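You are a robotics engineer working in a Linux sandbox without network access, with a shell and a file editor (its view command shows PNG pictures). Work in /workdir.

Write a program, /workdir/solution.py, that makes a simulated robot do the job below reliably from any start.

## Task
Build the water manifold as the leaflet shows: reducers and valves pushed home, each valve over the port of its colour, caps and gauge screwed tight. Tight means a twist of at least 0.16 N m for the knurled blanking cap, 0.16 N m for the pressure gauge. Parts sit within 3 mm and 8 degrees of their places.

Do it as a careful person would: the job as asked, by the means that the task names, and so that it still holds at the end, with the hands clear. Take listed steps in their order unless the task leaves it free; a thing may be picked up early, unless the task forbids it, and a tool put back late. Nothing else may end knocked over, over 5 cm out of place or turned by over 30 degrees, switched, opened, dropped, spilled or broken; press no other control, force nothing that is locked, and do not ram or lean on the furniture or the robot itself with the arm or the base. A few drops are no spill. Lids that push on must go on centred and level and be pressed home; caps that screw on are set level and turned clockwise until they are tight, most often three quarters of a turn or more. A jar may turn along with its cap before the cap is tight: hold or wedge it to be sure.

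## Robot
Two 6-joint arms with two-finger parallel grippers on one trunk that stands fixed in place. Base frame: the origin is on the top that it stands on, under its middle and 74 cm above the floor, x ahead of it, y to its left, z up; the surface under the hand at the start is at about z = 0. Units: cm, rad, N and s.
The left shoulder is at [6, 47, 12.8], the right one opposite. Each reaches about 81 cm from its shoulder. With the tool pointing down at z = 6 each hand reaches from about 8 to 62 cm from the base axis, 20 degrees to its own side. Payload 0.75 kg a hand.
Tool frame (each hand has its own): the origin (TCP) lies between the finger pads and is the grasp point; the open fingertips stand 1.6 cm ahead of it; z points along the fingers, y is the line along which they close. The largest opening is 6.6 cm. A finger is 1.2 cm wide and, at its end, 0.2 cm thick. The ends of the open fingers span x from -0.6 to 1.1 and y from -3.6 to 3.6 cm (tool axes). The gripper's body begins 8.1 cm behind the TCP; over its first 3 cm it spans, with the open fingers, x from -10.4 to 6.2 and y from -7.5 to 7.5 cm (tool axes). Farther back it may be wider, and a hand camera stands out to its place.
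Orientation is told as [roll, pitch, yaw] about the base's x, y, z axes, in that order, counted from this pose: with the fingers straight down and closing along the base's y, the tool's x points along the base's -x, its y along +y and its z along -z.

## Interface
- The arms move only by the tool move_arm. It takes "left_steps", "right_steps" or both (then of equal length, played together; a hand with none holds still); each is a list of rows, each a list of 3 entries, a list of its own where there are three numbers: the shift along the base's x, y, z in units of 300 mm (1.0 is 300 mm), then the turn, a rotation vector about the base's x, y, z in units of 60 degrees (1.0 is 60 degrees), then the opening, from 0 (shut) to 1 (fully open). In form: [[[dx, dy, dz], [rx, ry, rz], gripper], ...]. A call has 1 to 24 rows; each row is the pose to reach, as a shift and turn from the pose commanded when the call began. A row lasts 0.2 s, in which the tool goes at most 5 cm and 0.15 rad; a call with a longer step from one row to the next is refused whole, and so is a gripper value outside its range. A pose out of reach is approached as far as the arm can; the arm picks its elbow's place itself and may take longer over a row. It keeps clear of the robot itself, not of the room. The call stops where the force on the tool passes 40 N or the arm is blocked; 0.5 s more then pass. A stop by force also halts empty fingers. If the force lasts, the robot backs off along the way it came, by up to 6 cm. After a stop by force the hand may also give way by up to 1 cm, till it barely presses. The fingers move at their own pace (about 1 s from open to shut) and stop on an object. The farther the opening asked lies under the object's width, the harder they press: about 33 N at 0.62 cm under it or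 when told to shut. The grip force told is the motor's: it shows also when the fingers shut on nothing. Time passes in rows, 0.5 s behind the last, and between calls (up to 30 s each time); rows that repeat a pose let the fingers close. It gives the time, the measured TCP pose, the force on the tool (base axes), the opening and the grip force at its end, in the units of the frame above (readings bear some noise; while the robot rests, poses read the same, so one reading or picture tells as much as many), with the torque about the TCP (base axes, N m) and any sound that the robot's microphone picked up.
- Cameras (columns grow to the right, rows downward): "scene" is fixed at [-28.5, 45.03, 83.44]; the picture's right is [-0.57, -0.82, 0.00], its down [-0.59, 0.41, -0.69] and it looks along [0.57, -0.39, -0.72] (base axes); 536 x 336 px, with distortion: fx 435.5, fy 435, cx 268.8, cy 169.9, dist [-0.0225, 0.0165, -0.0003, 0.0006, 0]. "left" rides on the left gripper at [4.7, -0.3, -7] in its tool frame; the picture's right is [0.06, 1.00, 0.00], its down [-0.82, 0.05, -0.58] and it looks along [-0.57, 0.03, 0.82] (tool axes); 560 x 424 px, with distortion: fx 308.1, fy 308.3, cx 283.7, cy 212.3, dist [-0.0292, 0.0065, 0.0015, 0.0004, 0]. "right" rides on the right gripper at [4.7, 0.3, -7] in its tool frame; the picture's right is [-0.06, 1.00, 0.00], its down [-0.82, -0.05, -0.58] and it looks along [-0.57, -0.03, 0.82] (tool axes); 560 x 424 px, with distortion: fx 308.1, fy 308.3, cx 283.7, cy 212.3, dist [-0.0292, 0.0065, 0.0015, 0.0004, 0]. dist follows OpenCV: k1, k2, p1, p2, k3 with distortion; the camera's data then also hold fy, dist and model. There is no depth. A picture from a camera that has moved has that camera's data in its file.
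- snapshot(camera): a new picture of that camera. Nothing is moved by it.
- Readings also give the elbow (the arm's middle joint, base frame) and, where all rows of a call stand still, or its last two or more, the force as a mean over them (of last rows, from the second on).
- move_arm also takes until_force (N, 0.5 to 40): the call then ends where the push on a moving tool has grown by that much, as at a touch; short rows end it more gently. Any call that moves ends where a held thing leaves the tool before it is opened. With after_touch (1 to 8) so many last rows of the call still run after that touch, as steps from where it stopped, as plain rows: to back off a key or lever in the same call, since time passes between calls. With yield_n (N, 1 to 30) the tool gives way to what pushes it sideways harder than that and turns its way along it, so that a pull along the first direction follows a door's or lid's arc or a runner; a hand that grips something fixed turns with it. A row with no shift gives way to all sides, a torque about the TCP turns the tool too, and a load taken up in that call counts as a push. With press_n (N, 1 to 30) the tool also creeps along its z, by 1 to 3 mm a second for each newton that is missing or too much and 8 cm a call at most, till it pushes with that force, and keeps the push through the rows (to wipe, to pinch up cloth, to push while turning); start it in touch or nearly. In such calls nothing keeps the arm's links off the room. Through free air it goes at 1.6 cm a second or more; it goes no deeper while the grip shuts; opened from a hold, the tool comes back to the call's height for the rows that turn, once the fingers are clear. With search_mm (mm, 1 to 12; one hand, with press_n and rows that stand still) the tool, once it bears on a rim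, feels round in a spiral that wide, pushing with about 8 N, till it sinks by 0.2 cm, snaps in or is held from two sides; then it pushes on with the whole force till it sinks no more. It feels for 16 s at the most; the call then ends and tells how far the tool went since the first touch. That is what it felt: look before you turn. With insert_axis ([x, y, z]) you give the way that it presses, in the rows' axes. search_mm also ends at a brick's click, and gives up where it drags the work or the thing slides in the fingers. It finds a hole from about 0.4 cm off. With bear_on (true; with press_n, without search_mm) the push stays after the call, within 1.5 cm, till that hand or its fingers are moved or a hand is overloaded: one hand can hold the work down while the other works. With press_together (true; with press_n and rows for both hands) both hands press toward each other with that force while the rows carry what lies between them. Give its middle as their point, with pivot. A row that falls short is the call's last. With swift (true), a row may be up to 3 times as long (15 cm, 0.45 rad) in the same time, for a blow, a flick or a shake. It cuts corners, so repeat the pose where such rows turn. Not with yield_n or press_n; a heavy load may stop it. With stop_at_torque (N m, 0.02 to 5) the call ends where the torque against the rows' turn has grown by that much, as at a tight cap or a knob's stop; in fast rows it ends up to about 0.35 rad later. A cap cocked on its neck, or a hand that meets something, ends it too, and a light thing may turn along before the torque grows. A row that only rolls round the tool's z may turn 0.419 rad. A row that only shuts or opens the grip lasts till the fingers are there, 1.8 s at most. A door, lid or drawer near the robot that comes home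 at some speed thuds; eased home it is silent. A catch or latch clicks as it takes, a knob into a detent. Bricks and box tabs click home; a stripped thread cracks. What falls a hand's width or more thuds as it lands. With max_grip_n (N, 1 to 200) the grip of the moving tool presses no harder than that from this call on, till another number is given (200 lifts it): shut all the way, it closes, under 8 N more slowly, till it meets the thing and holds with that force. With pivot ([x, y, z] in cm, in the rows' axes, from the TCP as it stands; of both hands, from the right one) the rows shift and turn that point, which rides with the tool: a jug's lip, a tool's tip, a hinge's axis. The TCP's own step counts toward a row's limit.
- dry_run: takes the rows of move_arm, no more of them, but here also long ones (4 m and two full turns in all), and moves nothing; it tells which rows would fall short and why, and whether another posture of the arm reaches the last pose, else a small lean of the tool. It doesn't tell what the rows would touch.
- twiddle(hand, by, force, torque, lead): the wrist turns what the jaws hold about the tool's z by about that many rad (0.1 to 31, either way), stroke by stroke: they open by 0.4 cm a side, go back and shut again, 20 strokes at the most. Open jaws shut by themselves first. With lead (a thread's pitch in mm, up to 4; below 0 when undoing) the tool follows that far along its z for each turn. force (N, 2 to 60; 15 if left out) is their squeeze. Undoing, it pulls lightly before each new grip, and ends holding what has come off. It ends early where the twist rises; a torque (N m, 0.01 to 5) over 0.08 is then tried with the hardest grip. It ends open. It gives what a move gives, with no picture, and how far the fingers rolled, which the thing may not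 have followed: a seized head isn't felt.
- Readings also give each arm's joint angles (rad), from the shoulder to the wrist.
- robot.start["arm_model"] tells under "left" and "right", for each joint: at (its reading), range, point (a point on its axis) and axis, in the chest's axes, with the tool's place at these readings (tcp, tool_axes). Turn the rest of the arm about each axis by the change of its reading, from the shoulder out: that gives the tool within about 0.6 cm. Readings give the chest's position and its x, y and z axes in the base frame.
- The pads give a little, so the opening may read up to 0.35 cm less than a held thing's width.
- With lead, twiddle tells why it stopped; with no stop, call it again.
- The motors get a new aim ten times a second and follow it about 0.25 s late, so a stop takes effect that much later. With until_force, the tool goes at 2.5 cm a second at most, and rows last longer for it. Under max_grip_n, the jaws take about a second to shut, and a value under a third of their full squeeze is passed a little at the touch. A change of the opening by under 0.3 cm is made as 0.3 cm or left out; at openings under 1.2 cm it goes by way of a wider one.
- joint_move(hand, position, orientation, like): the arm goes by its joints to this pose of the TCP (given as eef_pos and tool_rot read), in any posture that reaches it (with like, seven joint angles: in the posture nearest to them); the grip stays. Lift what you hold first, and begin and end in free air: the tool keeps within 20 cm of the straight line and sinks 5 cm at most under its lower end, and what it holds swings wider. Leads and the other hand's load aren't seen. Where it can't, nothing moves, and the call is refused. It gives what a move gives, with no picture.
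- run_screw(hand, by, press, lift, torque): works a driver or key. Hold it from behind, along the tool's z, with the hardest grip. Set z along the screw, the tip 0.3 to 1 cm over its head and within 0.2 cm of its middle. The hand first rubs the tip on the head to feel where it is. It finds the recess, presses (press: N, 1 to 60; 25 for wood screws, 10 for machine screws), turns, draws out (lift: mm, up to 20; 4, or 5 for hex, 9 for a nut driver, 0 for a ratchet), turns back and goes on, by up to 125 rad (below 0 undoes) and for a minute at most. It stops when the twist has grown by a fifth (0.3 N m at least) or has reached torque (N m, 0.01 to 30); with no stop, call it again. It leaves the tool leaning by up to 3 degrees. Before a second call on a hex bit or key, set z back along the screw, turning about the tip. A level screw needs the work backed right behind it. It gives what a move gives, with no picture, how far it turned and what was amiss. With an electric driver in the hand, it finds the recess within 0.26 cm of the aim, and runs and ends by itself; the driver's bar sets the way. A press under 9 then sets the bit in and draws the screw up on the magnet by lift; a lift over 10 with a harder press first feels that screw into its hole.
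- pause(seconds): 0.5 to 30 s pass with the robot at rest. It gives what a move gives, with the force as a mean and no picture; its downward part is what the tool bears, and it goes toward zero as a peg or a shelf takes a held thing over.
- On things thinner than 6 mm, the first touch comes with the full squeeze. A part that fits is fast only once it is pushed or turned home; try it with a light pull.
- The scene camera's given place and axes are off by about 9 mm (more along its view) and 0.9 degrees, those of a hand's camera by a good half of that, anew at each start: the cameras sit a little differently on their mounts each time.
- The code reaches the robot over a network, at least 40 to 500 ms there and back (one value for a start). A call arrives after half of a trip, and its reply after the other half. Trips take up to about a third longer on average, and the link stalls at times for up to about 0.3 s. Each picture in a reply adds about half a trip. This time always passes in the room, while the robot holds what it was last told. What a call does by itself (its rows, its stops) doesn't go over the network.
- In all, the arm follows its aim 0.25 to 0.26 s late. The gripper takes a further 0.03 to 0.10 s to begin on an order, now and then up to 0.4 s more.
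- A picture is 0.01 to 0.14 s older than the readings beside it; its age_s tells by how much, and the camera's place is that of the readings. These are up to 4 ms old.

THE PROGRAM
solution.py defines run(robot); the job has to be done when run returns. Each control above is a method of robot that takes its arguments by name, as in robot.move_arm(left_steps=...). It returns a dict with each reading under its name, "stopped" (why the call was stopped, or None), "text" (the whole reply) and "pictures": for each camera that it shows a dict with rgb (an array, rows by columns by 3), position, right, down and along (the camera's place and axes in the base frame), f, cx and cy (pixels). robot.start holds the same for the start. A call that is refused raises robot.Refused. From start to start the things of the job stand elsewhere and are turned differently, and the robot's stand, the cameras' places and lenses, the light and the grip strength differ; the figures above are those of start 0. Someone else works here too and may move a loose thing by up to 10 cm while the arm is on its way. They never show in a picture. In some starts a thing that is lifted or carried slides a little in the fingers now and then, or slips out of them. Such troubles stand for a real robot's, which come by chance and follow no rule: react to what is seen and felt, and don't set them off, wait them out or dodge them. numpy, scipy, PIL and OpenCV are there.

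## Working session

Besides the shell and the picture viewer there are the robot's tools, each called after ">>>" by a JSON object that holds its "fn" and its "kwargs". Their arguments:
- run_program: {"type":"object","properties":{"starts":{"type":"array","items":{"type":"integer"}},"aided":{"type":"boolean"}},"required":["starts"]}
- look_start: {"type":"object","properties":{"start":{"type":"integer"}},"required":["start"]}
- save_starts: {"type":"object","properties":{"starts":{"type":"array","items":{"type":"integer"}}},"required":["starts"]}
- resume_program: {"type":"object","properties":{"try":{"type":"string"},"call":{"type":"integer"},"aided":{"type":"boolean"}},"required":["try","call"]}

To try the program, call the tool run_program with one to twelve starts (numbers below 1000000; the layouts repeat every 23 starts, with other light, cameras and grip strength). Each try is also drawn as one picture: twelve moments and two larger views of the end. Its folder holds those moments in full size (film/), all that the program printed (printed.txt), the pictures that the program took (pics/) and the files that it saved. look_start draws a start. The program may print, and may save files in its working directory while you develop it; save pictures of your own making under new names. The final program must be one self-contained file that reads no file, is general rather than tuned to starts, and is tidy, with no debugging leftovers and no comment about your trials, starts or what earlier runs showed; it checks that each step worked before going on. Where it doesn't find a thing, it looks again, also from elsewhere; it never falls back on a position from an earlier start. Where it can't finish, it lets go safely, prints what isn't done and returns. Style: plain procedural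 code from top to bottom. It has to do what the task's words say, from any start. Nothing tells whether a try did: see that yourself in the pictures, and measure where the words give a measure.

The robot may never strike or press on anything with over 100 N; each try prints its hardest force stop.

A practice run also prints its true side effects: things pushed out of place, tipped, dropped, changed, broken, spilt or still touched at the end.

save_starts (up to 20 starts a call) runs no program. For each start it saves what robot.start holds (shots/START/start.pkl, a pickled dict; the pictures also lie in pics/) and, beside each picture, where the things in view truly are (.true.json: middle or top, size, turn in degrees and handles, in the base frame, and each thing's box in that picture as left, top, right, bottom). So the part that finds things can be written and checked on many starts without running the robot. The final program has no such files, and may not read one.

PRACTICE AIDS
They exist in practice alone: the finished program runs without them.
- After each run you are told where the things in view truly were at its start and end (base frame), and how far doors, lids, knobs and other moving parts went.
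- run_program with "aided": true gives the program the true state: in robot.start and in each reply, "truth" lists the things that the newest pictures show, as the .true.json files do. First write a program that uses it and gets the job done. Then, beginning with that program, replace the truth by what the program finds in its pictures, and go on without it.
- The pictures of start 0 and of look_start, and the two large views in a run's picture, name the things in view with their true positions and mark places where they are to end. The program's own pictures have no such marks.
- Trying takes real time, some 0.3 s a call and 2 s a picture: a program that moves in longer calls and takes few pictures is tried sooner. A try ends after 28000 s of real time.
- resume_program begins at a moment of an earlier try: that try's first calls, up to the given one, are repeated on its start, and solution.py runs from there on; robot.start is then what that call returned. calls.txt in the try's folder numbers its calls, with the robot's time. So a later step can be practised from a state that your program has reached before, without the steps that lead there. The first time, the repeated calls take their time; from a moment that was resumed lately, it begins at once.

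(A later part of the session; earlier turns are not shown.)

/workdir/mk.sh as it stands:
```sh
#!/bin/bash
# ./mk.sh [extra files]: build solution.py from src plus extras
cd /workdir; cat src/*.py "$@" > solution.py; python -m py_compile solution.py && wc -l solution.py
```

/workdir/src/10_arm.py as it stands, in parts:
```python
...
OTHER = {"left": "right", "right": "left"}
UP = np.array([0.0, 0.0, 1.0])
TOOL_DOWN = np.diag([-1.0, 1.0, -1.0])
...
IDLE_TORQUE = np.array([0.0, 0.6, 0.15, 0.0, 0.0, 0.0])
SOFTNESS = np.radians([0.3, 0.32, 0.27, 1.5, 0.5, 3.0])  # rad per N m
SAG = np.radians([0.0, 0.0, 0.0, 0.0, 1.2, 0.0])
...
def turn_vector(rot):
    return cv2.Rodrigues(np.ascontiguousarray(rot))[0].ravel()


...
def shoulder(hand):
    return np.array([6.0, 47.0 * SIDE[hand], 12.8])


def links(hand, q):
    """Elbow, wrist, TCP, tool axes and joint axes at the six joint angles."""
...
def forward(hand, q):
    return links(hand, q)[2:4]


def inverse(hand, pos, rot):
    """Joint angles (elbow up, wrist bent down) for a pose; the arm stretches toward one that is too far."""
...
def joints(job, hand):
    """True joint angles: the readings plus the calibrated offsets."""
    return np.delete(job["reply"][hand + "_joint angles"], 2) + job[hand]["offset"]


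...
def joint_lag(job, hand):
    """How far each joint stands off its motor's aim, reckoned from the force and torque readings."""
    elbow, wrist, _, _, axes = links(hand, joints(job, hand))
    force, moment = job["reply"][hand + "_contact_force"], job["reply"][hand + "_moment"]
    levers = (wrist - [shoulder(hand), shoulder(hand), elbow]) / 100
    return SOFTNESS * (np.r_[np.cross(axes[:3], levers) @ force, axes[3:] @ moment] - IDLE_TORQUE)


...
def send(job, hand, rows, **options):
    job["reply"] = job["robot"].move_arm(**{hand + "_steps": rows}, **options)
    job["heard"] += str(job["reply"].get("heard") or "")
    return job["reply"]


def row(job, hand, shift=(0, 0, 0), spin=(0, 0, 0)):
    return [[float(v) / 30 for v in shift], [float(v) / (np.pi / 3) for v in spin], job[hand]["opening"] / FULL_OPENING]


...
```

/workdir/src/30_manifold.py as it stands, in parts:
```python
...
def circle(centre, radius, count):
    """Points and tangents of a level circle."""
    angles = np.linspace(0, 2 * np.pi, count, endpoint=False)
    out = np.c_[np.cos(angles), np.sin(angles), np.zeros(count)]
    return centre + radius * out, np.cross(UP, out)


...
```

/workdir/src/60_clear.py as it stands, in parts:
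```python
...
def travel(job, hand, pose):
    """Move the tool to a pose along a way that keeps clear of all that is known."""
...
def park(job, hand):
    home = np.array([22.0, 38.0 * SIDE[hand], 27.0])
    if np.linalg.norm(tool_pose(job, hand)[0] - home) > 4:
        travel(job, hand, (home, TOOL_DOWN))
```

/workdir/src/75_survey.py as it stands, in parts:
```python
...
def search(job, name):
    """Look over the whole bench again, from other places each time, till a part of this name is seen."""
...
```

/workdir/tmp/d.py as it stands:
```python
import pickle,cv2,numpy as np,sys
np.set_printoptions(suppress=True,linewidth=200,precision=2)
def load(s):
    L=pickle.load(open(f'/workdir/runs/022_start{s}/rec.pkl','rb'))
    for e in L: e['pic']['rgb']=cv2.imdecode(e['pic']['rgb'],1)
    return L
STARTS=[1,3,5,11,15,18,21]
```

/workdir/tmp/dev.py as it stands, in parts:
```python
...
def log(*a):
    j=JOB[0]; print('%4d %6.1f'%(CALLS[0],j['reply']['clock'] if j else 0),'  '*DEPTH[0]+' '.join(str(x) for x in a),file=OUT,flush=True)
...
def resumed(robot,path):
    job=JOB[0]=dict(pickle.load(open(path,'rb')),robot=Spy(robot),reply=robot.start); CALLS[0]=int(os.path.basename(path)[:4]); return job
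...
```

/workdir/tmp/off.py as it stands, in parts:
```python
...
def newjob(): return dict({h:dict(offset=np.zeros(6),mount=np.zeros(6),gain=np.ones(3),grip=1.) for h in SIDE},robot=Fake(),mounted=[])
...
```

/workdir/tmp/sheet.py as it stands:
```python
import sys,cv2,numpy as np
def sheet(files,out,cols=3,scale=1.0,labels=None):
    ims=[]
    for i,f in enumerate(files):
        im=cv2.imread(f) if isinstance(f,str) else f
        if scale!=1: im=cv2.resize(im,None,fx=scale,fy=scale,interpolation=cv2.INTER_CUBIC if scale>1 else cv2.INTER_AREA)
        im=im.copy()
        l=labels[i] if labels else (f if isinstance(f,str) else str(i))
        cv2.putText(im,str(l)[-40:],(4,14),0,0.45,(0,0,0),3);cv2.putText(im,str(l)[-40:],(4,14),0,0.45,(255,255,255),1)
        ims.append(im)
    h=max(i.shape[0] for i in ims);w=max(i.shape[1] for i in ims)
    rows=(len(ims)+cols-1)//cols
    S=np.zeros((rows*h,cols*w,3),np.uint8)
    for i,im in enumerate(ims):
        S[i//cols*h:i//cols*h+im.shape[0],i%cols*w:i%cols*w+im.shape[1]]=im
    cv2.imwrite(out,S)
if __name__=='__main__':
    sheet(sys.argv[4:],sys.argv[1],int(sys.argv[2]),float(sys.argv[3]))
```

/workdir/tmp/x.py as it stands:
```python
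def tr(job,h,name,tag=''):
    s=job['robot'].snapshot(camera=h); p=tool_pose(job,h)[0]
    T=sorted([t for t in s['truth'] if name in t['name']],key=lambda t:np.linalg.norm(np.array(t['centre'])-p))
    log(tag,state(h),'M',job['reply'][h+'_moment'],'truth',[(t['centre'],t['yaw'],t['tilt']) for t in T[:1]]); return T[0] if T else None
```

```bash
cd /workdir/tmp && cat off.py && cat > s1.py <<'EOF'
from off import *
import re
L=[l for l in open('/workdir/runs/028_start11/out.txt')][-14:-1][2:]
def arr(l,key): return np.array([float(x) for x in re.search(key+r' \[([^\]]*)\]',l).group(1).replace(',',' ').split()])
Q=np.radians([arr(l,' q') for l in L]); LAG=np.array([arr(l,'lag') for l in L]); T=np.radians(LAG)/SOFTNESS
h='right'; p,R=forward(h,Q[0]); A=np.array([inverse(h,p+UP*(0.2*k-2),R) for k in range(len(L))])
for k in range(len(L)): print(np.degrees(Q[k]-A[k]).round(2),T[k].round(2))
E=np.degrees(Q-A)
for j in range(6): print(j,np.polyfit(T[:,j],E[:,j],1))
EOF
python s1.py
```

```text
from d import *
import glob,time
from sheet import sheet
for f in sorted(glob.glob('/workdir/src/*.py')): exec(compile(open(f).read(),f,'exec'))
class Fake:
    def snapshot(s,camera): return dict(pictures={camera:s.pic})
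def newjob(): return dict({h:dict(offset=np.zeros(6),mount=np.zeros(6),gain=np.ones(3),grip=1.) for h in SIDE},robot=Fake(),mounted=[])
def views_of(job,L):
    V=[]
    for e in L:
        job['reply']=e['r']; job['robot'].pic=e['pic']; V.append((look if 'seat' in job[e['h']] else take_picture)(job,e['h']))
    return V
def img(v): return np.clip(v['rgb'][:,:,::-1],0,255).astype(np.uint8).copy()
def ready(s):
    L=load(s); job=newjob(); job.update(pickle.load(open('/workdir/tmp/cal.pkl','rb'))[s]); return L,job,views_of(job,L)
def dots(im,uv,col=(255,0,255),k=1,r=20):
    for u in uv: cv2.circle(im,tuple(int(t) for t in ((np.clip(u,-999,2000)+.5)*k-.5)*16),r,col,-1,16,4)
    return im
def tkind(t):
    n=t['name']; return 'reducer' if 'reducer' in n else 'valve' if 'valve' in n else 'cap' if 'blanking' in n else 'gauge' if 'gauge' in n else None
def tpose(t):
    k=tkind(t); c=np.array(t['centre']); y=np.radians(t['yaw'])
    if k=='valve': return resting_pose(k,c-.63*turn_z(y)[:,0],y-np.pi/2)
    return resting_pose(k,c,y)
def target(e,v):
    p,R=v['tool']; return min([t for t in e['truth'] if tkind(t)],key=lambda t:np.linalg.norm(t['centre']-(p+9.5*R[:,2])))
def crop(v,kind,pose,k=3,half=60):
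    P,T,vis=part_outline(kind,*pose,v); im=dots(cv2.resize(img(v),None,fx=k,fy=k,interpolation=cv2.INTER_CUBIC),project(v,P[vis]),k=k)
    c=(project(v,pose[0])*k).astype(int); return cv2.getRectSubPix(im,(int(2*half*k),int(2*half*k)),(float(c[0]),float(c[1])))
def tname(t): k=tkind(t); return t['name'].split()[0] if k=='valve' else k
def truths(L):
    T={}
    for e in L:
        for t in e['truth']:
            if tkind(t): T[t['name'],tuple(np.round(t['centre']))]=t
    return list(T.values())
def mapimg(m):
    C=dict(blue=(255,60,0),green=(0,200,0),red=(0,0,255),copper=(0,110,220),gold=(0,230,230),white=(255,255,255),wood=(70,90,110))
    im=sum(np.nan_to_num(m[k])[...,None]*np.array(c) for k,c in C.items()); im[np.isnan(m['wood'])]=(90,0,90); return np.clip(im,0,255).astype(np.uint8)[::-1,::-1].copy()
def rigid(A,B):
    a,b=A[:,:2]-A[:,:2].mean(0),B[:,:2]-B[:,:2].mean(0); t=np.arctan2(np.sum(a[:,0]*b[:,1]-a[:,1]*b[:,0]),np.sum(a*b)); R=turn_z(t); return R,(B.mean(0)-R@A.mean(0))*[1,1,0]
def boxdraw(im,boxes,cell=.25):
    g=level_grid(BENCH,cell,0)
    for z,col in((.5,(255,0,255)),(15,(255,255,0))):
        P=np.c_[(g+z*UP).reshape(-1,3),np.zeros(g.size//3)]; m=np.zeros(len(P),bool)
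        for c,hf,ax,r in boxes: m|=np.linalg.norm(np.maximum(abs((P[:,:3]-c)@ax)-hf,0),axis=1)<=r
        cv2.drawContours(im,cv2.findContours(m.reshape(g.shape[:2])[::-1,::-1].astype(np.uint8).copy(),cv2.RETR_LIST,cv2.CHAIN_APPROX_NONE)[0],-1,col,1)
    return im
[ 0.   -0.74 -2.61 -0.01  3.35  0.04] [  0.07 -14.81  -7.48   0.13   0.66   0.09]
[ 0.   -0.65 -2.36 -0.01  3.02  0.04] [  0.77 -13.44  -7.3    0.15   0.66   0.06]
[ 0.   -0.57 -2.12 -0.01  2.69  0.03] [  0.77 -11.75  -5.7    0.2    0.3    0.11]
[ 0.   -0.49 -1.87 -0.01  2.36  0.03] [  0.33 -11.16  -4.52   0.11  -0.02   0.07]
[ 0.   -0.41 -1.72 -0.    2.13  0.03] [  0.43 -10.22  -3.93   0.11  -0.04   0.06]
[ 0.   -0.23 -1.64 -0.    1.98  0.02] [ 0.6  -8.59 -3.15  0.08 -0.14  0.03]
[ 0.    0.07 -1.6  -0.    1.93  0.02] [ 0.6  -7.87 -2.78  0.11 -0.16  0.06]
[ 0.    0.43 -1.85 -0.    2.11  0.01] [ 0.37 -7.62 -2.22  0.07 -0.16  0.03]
[ 0.    0.61 -1.64 -0.    2.    0.01] [ 0.47 -6.   -1.48  0.09 -0.26  0.06]
[ 0.    0.68 -1.48 -0.    1.72  0.  ] [ 0.37 -3.91 -0.81  0.03 -0.3  -0.03]
[ 0.    0.74 -1.2  -0.    1.38  0.  ] [ 0.27 -2.53  0.07 -0.01 -0.34  0.03]
0 [0. 0.]
1 [0.14 1.22]
2 [ 0.15 -1.28]
3 [-0.04  0.  ]
4 [1.53 2.21]
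5 [0.29 0.01]
```

```bash
cd /workdir && cat > tmp/e.py <<'EOF'
def run(robot):
    job=resumed(robot,'/workdir/runs/027_start11/ck/0131.pkl'); D=[]
    try:
        for h,P in (('right',[22.7,1.3,15]),('right',[22,-20,16]),('left',[22.7,1.3,20]),('left',[30,30,12])):
            park(job,OTHER[h]); travel(job,h,(np.array(P,float),TOOL_DOWN))
            off=job[h]['offset']; q0=joints(job,h)-off-SAG; a=0; last=q0
            seq=[.15]*8+[-.15]*16+[.15]*16+[-.15]*8+[1,-1,-1,1,.5,-.5,-.5,.5]
            for s in seq:
                a+=s; q=q0+np.radians(a)*np.array([1,1,1,1,1.5,1]); p0,R0=forward(h,last); p,R=forward(h,q); last=q
                send(job,h,[row(job,h,p-p0,turn_vector(R@R0.T))]*4)
                D.append((h,P,q,joints(job,h)-off,joint_lag(job,h)/SOFTNESS+IDLE_TORQUE,{k:v for k,v in job['reply'].items() if k not in('pictures','truth')}))
    except Exception: log(traceback.format_exc())
    pickle.dump(D,open('D.pkl','wb'))
EOF
./mk.sh tmp/dev.py tmp/x.py tmp/e.py
```

```text
1623 solution.py
```

>>> {"fn": "resume_program", "kwargs": {"try": "027_start11", "call": 131, "aided": true}}

```text
start 11: the program ran to its end; ended at 689 s after 230 calls; force stops 0; side effects: none; picture: runs/029_start11/film.png
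truly, at the start (base frame, cm): copper reducer middle [35.4, -4.2, 1.1], turned 135.0 degrees; blue valve middle [31.3, -24.2, 1.2], turned -140.0 degrees; knurled blanking cap middle [21.6, 22.7, 0.8], turned 161.0 degrees; copper reducer middle [3.0, 13.1, 1.1], turned 127.0 degrees; green valve middle [7.7, -10.7, 1.2], turned 165.0 degrees; knurled blanking cap middle [10.7, 6.3, 0.8], turned 122.0 degrees; copper reducer middle [35.1, 20.1, 1.1], turned 74.0 degrees; yellow valve middle [38.5, -44.4, 1.2], turned 42.0 degrees; knurled blanking cap middle [28.7, -36.3, 0.8], turned -26.0 degrees; copper reducer middle [29.0, 23.4, 1.1], turned 111.0 degrees; red valve middle [3.6, -22.3, 1.2], turned -57.0 degrees; pressure gauge middle [11.0, -1.8, 1.6], turned 64.0 degrees; leaflet middle [55.8, -14.4, 13.3], turned -84.0 degrees
truly, at the end (base frame, cm): copper reducer middle [35.4, -4.2, 1.1], turned 135.0 degrees; blue valve middle [31.3, -24.2, 1.2], turned -140.0 degrees; knurled blanking cap middle [21.6, 22.7, 0.8], turned 161.0 degrees; copper reducer middle [3.0, 13.1, 1.1], turned 127.0 degrees; green valve middle [7.7, -10.7, 1.2], turned 165.0 degrees; knurled blanking cap middle [10.7, 6.3, 0.8], turned 122.0 degrees; copper reducer middle [35.1, 20.1, 1.1], turned 74.0 degrees; yellow valve middle [38.5, -44.4, 1.2], turned 42.0 degrees; knurled blanking cap middle [28.7, -36.3, 0.8], turned -26.0 degrees; copper reducer middle [29.0, 23.4, 1.1], turned 111.0 degrees; red valve middle [3.6, -22.3, 1.2], turned -57.0 degrees; knurled blanking cap middle [20.8, -31.5, 0.8], turned -70.0 degrees; pressure gauge middle [23.0, -20.0, 6.6], turned -115.0 degrees; leaflet middle [55.8, -14.4, 13.3], turned -84.0 degrees
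```

```bash
cd /workdir/tmp && cat > plot.py <<'EOF'
import numpy as np,cv2
def panel(series,title='',W=340,H=230,xl=None,yl=None):
    im=np.full((H,W,3),255,np.uint8); X=np.concatenate([np.ravel(s[0]) for s in series]); Y=np.concatenate([np.ravel(s[1]) for s in series])
    xl=xl or (X.min(),X.max()); yl=yl or (Y.min(),Y.max()); C=[(200,0,0),(0,0,220),(0,150,0),(0,140,200),(160,0,160),(90,90,90)]
    def px(x,y): return (int(45+(x-xl[0])/(xl[1]-xl[0]+1e-9)*(W-55)),int(H-20-(y-yl[0])/(yl[1]-yl[0]+1e-9)*(H-40)))
    for t in np.linspace(*yl,5): cv2.line(im,px(xl[0],t),px(xl[1],t),(225,)*3); cv2.putText(im,'%.2f'%t,(1,px(0,t)[1]+4),0,.38,(0,0,0),1,16)
    for t in np.linspace(*xl,5): cv2.line(im,px(t,yl[0]),px(t,yl[1]),(225,)*3); cv2.putText(im,'%.2f'%t,(px(t,0)[0]-18,H-4),0,.38,(0,0,0),1,16)
    for k,s in enumerate(series):
        P=[px(x,y) for x,y in zip(s[0],s[1])]
        for p in P: cv2.circle(im,p,2,C[k%6],-1,16)
        if len(s)<3:
            for a,b in zip(P,P[1:]): cv2.line(im,a,b,C[k%6],1,16)
    cv2.putText(im,title,(50,12),0,.42,(0,0,0),1,16); return im
def grid(ims,n,path='a.png'):
    ims=ims+[np.full_like(ims[0],255)]*(-len(ims)%n); cv2.imwrite(path,np.vstack([np.hstack(ims[i:i+n]) for i in range(0,len(ims),n)]))
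EOF
cat > s2.py <<'EOF'
from off import *; from plot import *
D=pickle.load(open('/workdir/runs/029_start11/D.pkl','rb')); ims=[]
for j in range(6):
    for g in range(4):
        d=D[56*g:56*g+56]; A=np.degrees([x[2][j] for x in d]); Q=np.degrees([x[3][j] for x in d]); T=np.array([x[4][j] for x in d])
        ims.append(panel([(A[:48]-A[-1],Q[:48]-A[-1]),(A[48:]-A[-1],Q[48:]-A[-1])],'j%d %s %s q vs aim'%(j,d[0][0],d[0][1]),H=190))
grid(ims,4); ims=[]
for j in range(6):
    for g in range(4):
        d=D[56*g:56*g+56]; A=np.degrees([x[2][j] for x in d]); Q=np.degrees([x[3][j] for x in d]); T=np.array([x[4][j] for x in d])
        ims.append(panel([((Q-A)[:48],T[:48]),((Q-A)[48:],T[48:])],'j%d tau vs q-aim; %.2f deg/Nm'%(j,1/np.polyfit(Q-A,T,1)[0]),H=190))
grid(ims,4,'b.png')
EOF
python s2.py
```

```text
(no output)
```

View /workdir/tmp/a.png

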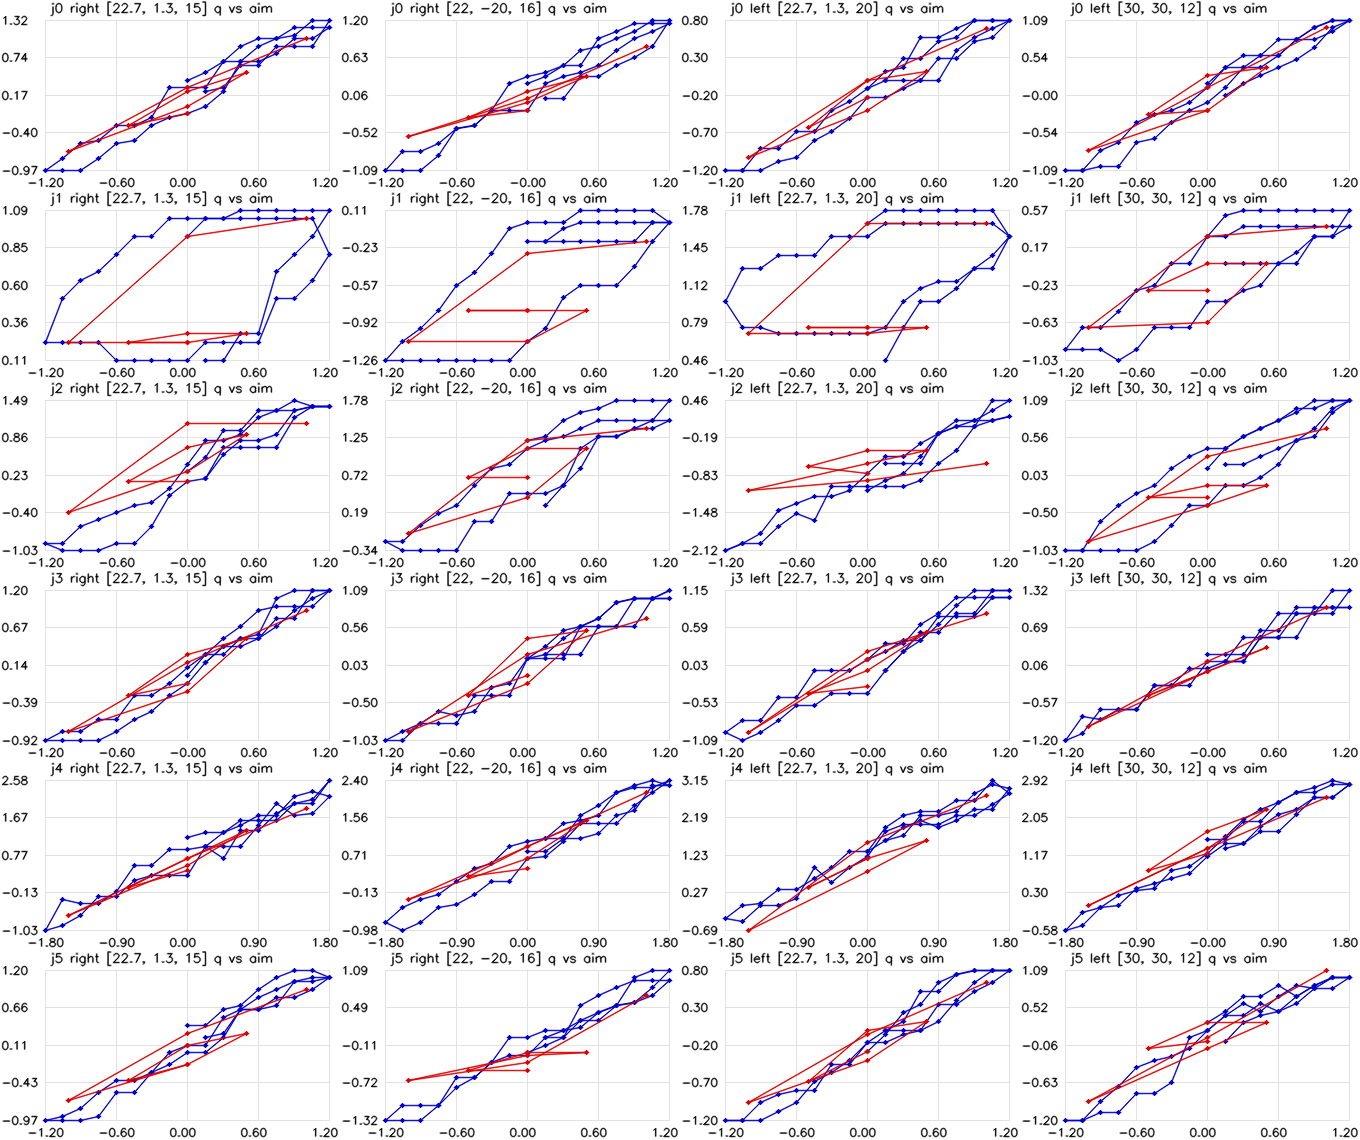

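View /workdir/tmp/b.png

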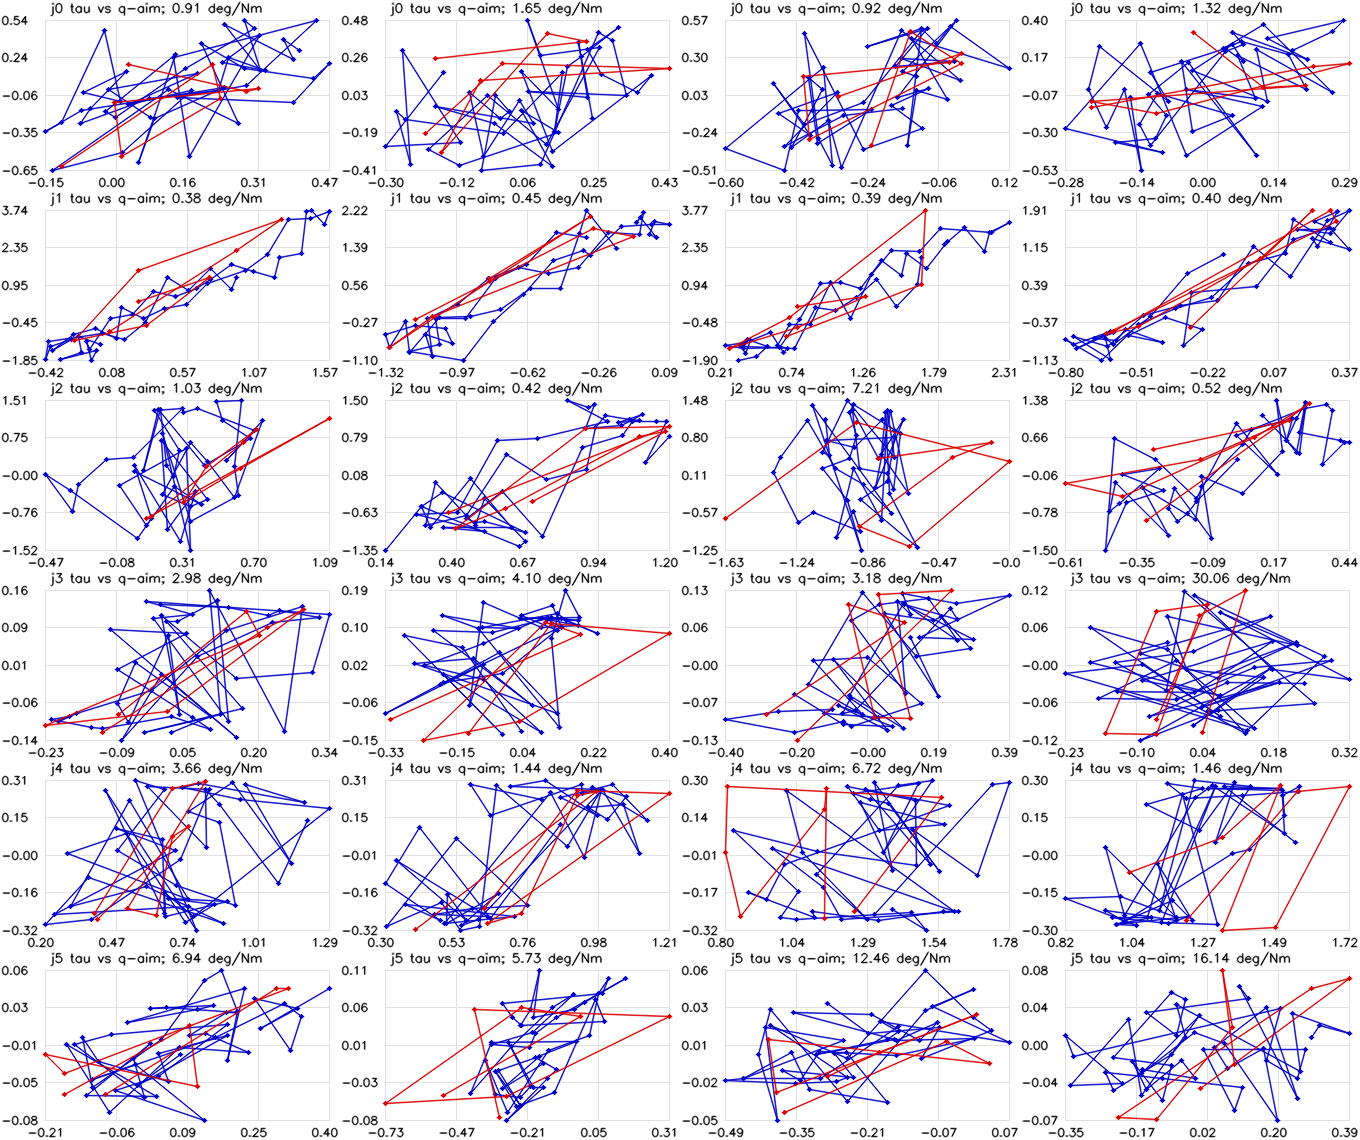

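```bash
cd /workdir/tmp && cat > s3.py <<'EOF'
from off import *; from plot import *
D=pickle.load(open('/workdir/runs/029_start11/D.pkl','rb')); np.set_printoptions(precision=2,suppress=True,linewidth=200)
def err(h,a,b):
    p,R=forward(h,a); p2,R2=forward(h,b); return np.r_[p2-p,np.degrees(turn_vector(R2@R.T))]
ims=[]
for g in range(4):
    d=D[56*g:56*g+56]; h=d[0][0]; A=np.array([x[2] for x in d]); Q=np.array([x[3] for x in d]); T=np.array([x[4] for x in d])
    def res(s):
        E=np.array([err(h,a,q-np.radians(s)*t) for a,q,t in zip(A,Q,T)]); return E-E.mean(0)
    s=least_squares(lambda s:(res(s)*[1,1,1,.35,.35,.35]).ravel(),np.ones(6)*.3).x
    print(g,s,'res',res(s).std(0),'raw',res(s*0).std(0),'menagerie',res(np.array([1.33,.216,.252,.73,1.55,5.5])).std(0))
    E=np.degrees(Q-A)-s*T; print('  joint res',E.std(0)); print(np.corrcoef(E.T)[1:3], 'autocorr',[round(np.corrcoef(E[1:,j],E[:-1,j])[0,1],2) for j in range(6)])
    X=np.array([err(h,a,q) for a,q in zip(A,Q)]); F=np.array([x[5][h+'_contact_force'] for x in d]); n=np.arange(56)
    ims+=[panel([(n,X[:,k]) for k in range(3)],'meas-cmd xyz'),panel([(n,F[:,k]) for k in range(3)],'F'),panel([(n,res(s)[:,k]) for k in range(3)],'res xyz'),panel([(n,res(s)[:,k]) for k in range(3,6)],'res rot')]
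grid(ims,4)
EOF
python s3.py; python - <<'EOF'
import pickle
D=pickle.load(open('/workdir/runs/029_start11/D.pkl','rb')); print(D[3][5]['text'])
EOF
```

```text
0 [0.26 0.31 0.34 1.77 0.92 0.42] res [0.12 0.07 0.15 0.2  0.16 0.11] raw [0.2  0.08 0.56 0.75 0.34 0.09] menagerie [0.29 0.11 0.22 0.27 0.15 0.38]
  joint res [0.13 0.19 0.32 0.17 0.26 0.14]
[[ 0.2   1.   -0.6  -0.24  0.48  0.17]
 [-0.08 -0.6   1.    0.25 -0.87  0.06]] autocorr [np.float64(0.43), np.float64(0.44), np.float64(0.34), np.float64(-0.06), np.float64(0.07), np.float64(0.39)]
1 [ 0.36  0.38  0.35  1.58  1.01 -0.09] res [0.08 0.07 0.1  0.17 0.16 0.15] raw [0.19 0.12 0.37 0.7  0.5  0.13] menagerie [0.14 0.1  0.17 0.22 0.18 0.34]
  joint res [0.16 0.16 0.19 0.16 0.19 0.17]
[[ 0.38  1.   -0.46 -0.09  0.31  0.43]
 [-0.04 -0.46  1.   -0.02 -0.78 -0.1 ]] autocorr [np.float64(0.3), np.float64(0.35), np.float64(0.25), np.float64(-0.08), np.float64(0.07), np.float64(0.22)]
2 [0.24 0.34 0.28 2.27 0.76 0.77] res [0.08 0.06 0.15 0.22 0.17 0.08] raw [0.16 0.09 0.55 0.68 0.36 0.07] menagerie [0.27 0.11 0.24 0.22 0.15 0.34]
  joint res [0.13 0.21 0.32 0.17 0.27 0.13]
[[ 0.24  1.   -0.63 -0.06  0.62  0.14]
 [-0.15 -0.63  1.    0.02 -0.9  -0.02]] autocorr [np.float64(0.36), np.float64(0.11), np.float64(0.38), np.float64(-0.03), np.float64(0.3), np.float64(0.45)]
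3 [0.3  0.42 0.27 0.55 1.13 0.89] res [0.06 0.06 0.09 0.12 0.13 0.15] raw [0.2  0.06 0.32 0.39 0.62 0.12] menagerie [0.08 0.11 0.15 0.13 0.16 0.35]
  joint res [0.13 0.14 0.2  0.13 0.21 0.18]
[[-0.26  1.   -0.45  0.14  0.2  -0.21]
 [ 0.18 -0.45  1.    0.12 -0.87  0.14]] autocorr [np.float64(0.16), np.float64(-0.03), np.float64(0.36), np.float64(-0.01), np.float64(0.21), np.float64(0.62)]
clock: 341.3
left_eef_pos: [23.06, 37.91, 27.97]
left_tool_rot: [0.003, -0.035, 0.042]
left_contact_force: [0.4, -0.3, 1.0]
left_mean force: [-0.17, 0.0, -0.24]
left_moment: [0.03, -0.01, 0.02]
left_grip_width: 6.6
left_grip_force: 0.0
left_joint angles: [0.511, -0.548, 0.0, 1.902, -0.021, 1.759, 0.548]
left_elbow: [-3.2, 52.2, 41.5]
right_eef_pos: [22.41, 1.61, 14.58]
right_tool_rot: [-0.019, -0.064, 0.009]
right_contact_force: [0.1, -0.5, 3.4]
right_mean force: [0.32, -0.92, 3.42]
right_moment: [-0.12, -0.03, 0.02]
right_grip_width: 6.6
right_grip_force: 0.1
right_joint angles: [1.271, 0.572, 0.0, 1.007, -0.066, 1.56, 1.264]
right_elbow: [12.29, -26.71, 34.79]
right joints allow a turn about the tool's z of: [1.745, -4.189]
chest position: [-0.0, -0.01, 12.79]
chest axes: [[1.0, 0.0, 0.0], [0.0, 1.0, 0.0], [0.0, 0.0, 1.0]]
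```

View /workdir/tmp/a.png

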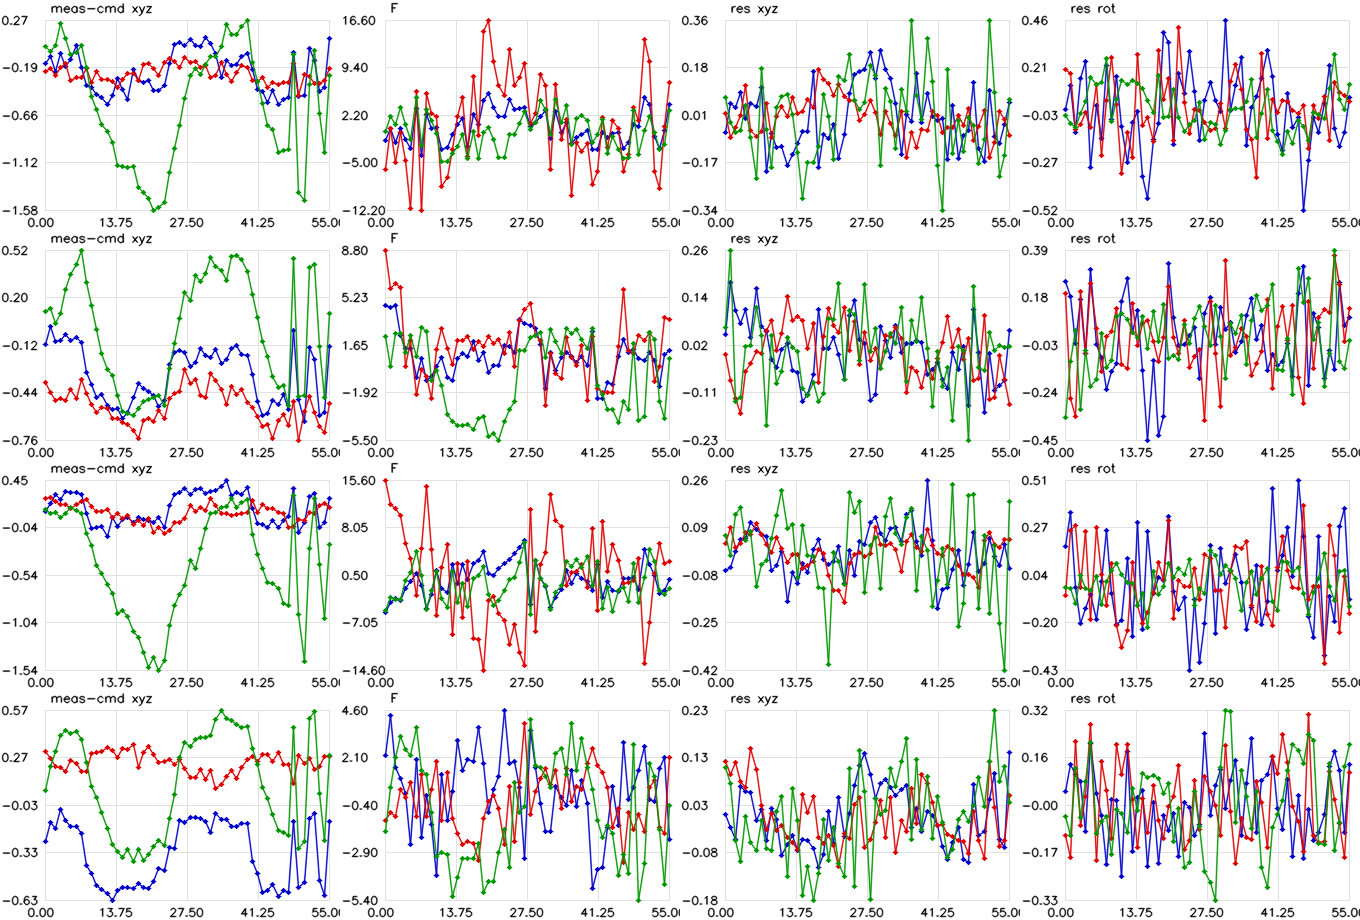

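```bash
cd /workdir/tmp && cat d.py && cat > s4.py <<'EOF'
from off import *; from plot import *
ims=[];S=[[],[],[],[],[],[]]
for s in sorted(int(f.split('start')[-1]) for f in glob.glob('/workdir/runs/022_start*'))[:8]:
    L=load(s); job=newjob(); rows=[]
    for e in L:
        job['reply']=e['r']; h=e['h']; q=joints(job,h); w=links(h,q)[1]-shoulder(h)
        rows.append([np.hypot(w[0],w[1]),h=='left',*(joint_lag(job,h)/SOFTNESS+IDLE_TORQUE)])
    R=np.array(rows); l=R[:,1]>0
    ims+=[panel([(R[l,0],R[l,2+j],0),(R[~l,0],R[~l,2+j],0)],'start %d j%d'%(s,j),H=160,yl=(-y,y),xl=(10,60)) for j,y in ((1,5),(2,2.5),(0,1),(4,.6))]
grid(ims,4)
EOF
python s4.py
```

```text
import pickle,cv2,numpy as np,sys
np.set_printoptions(suppress=True,linewidth=200,precision=2)
def load(s):
    L=pickle.load(open(f'/workdir/runs/022_start{s}/rec.pkl','rb'))
    for e in L: e['pic']['rgb']=cv2.imdecode(e['pic']['rgb'],1)
    return L
STARTS=[1,3,5,11,15,18,21]Traceback (most recent call last):
  File "/workdir/tmp/s4.py", line 4, in <module>
    L=load(s); job=newjob(); rows=[]
  File "/workdir/tmp/d.py", line 4, in load
    L=pickle.load(open(f'/workdir/runs/022_start{s}/rec.pkl','rb'))
                  ~~~~^^^^^^^^^^^^^^^^^^^^^^^^^^^^^^^^^^^^^^^^^^^^
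FileNotFoundError: [Errno 2] No such file or directory: '/workdir/runs/022_start2/rec.pkl'
```

View /workdir/tmp/a.png

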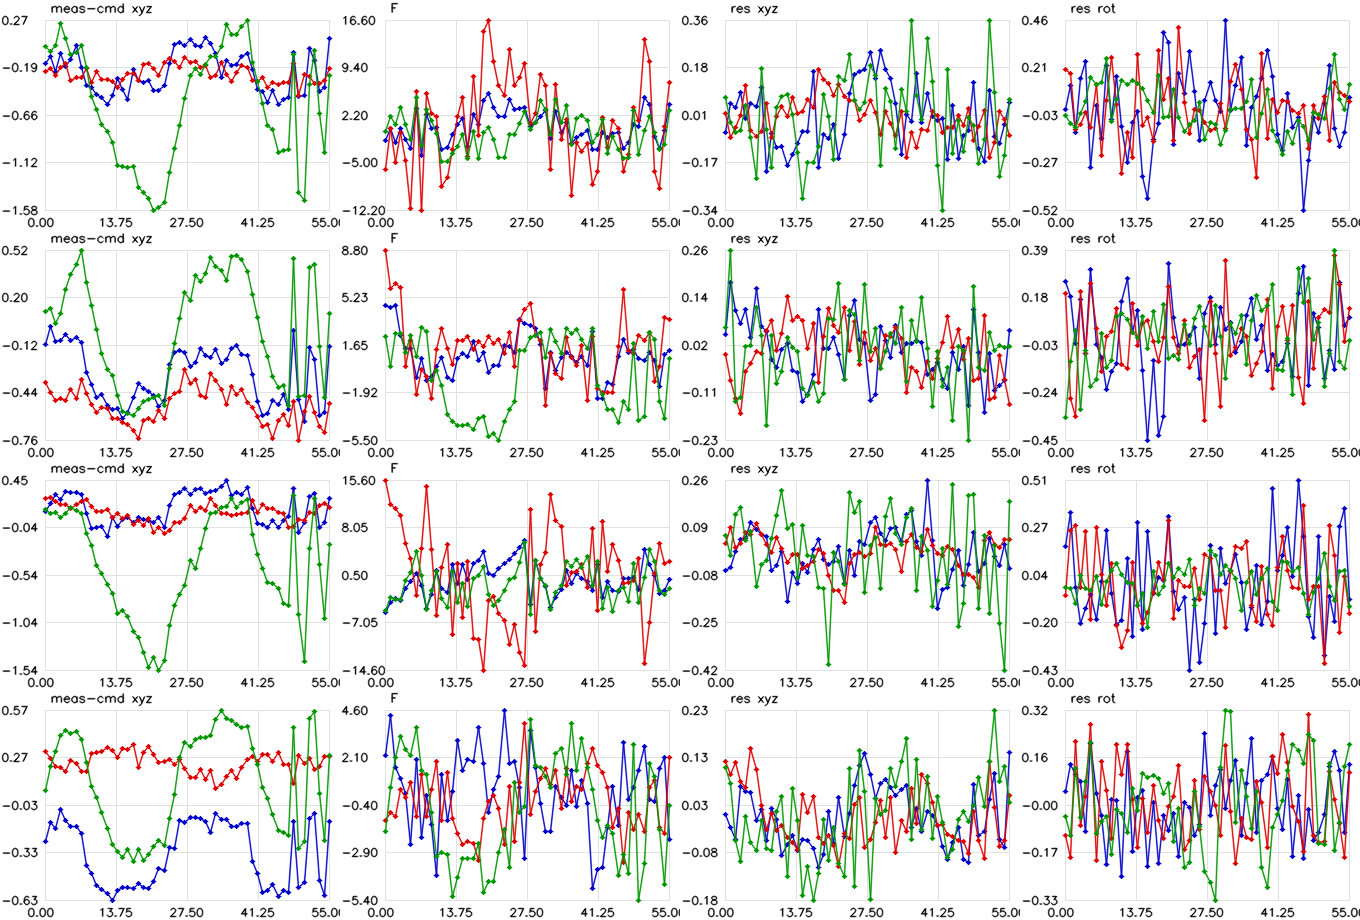

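```bash
cd /workdir/tmp && sed -i "s/^for s in sorted.*/for s in STARTS:/" s4.py && python s4.py
```

```text
(no output)
```

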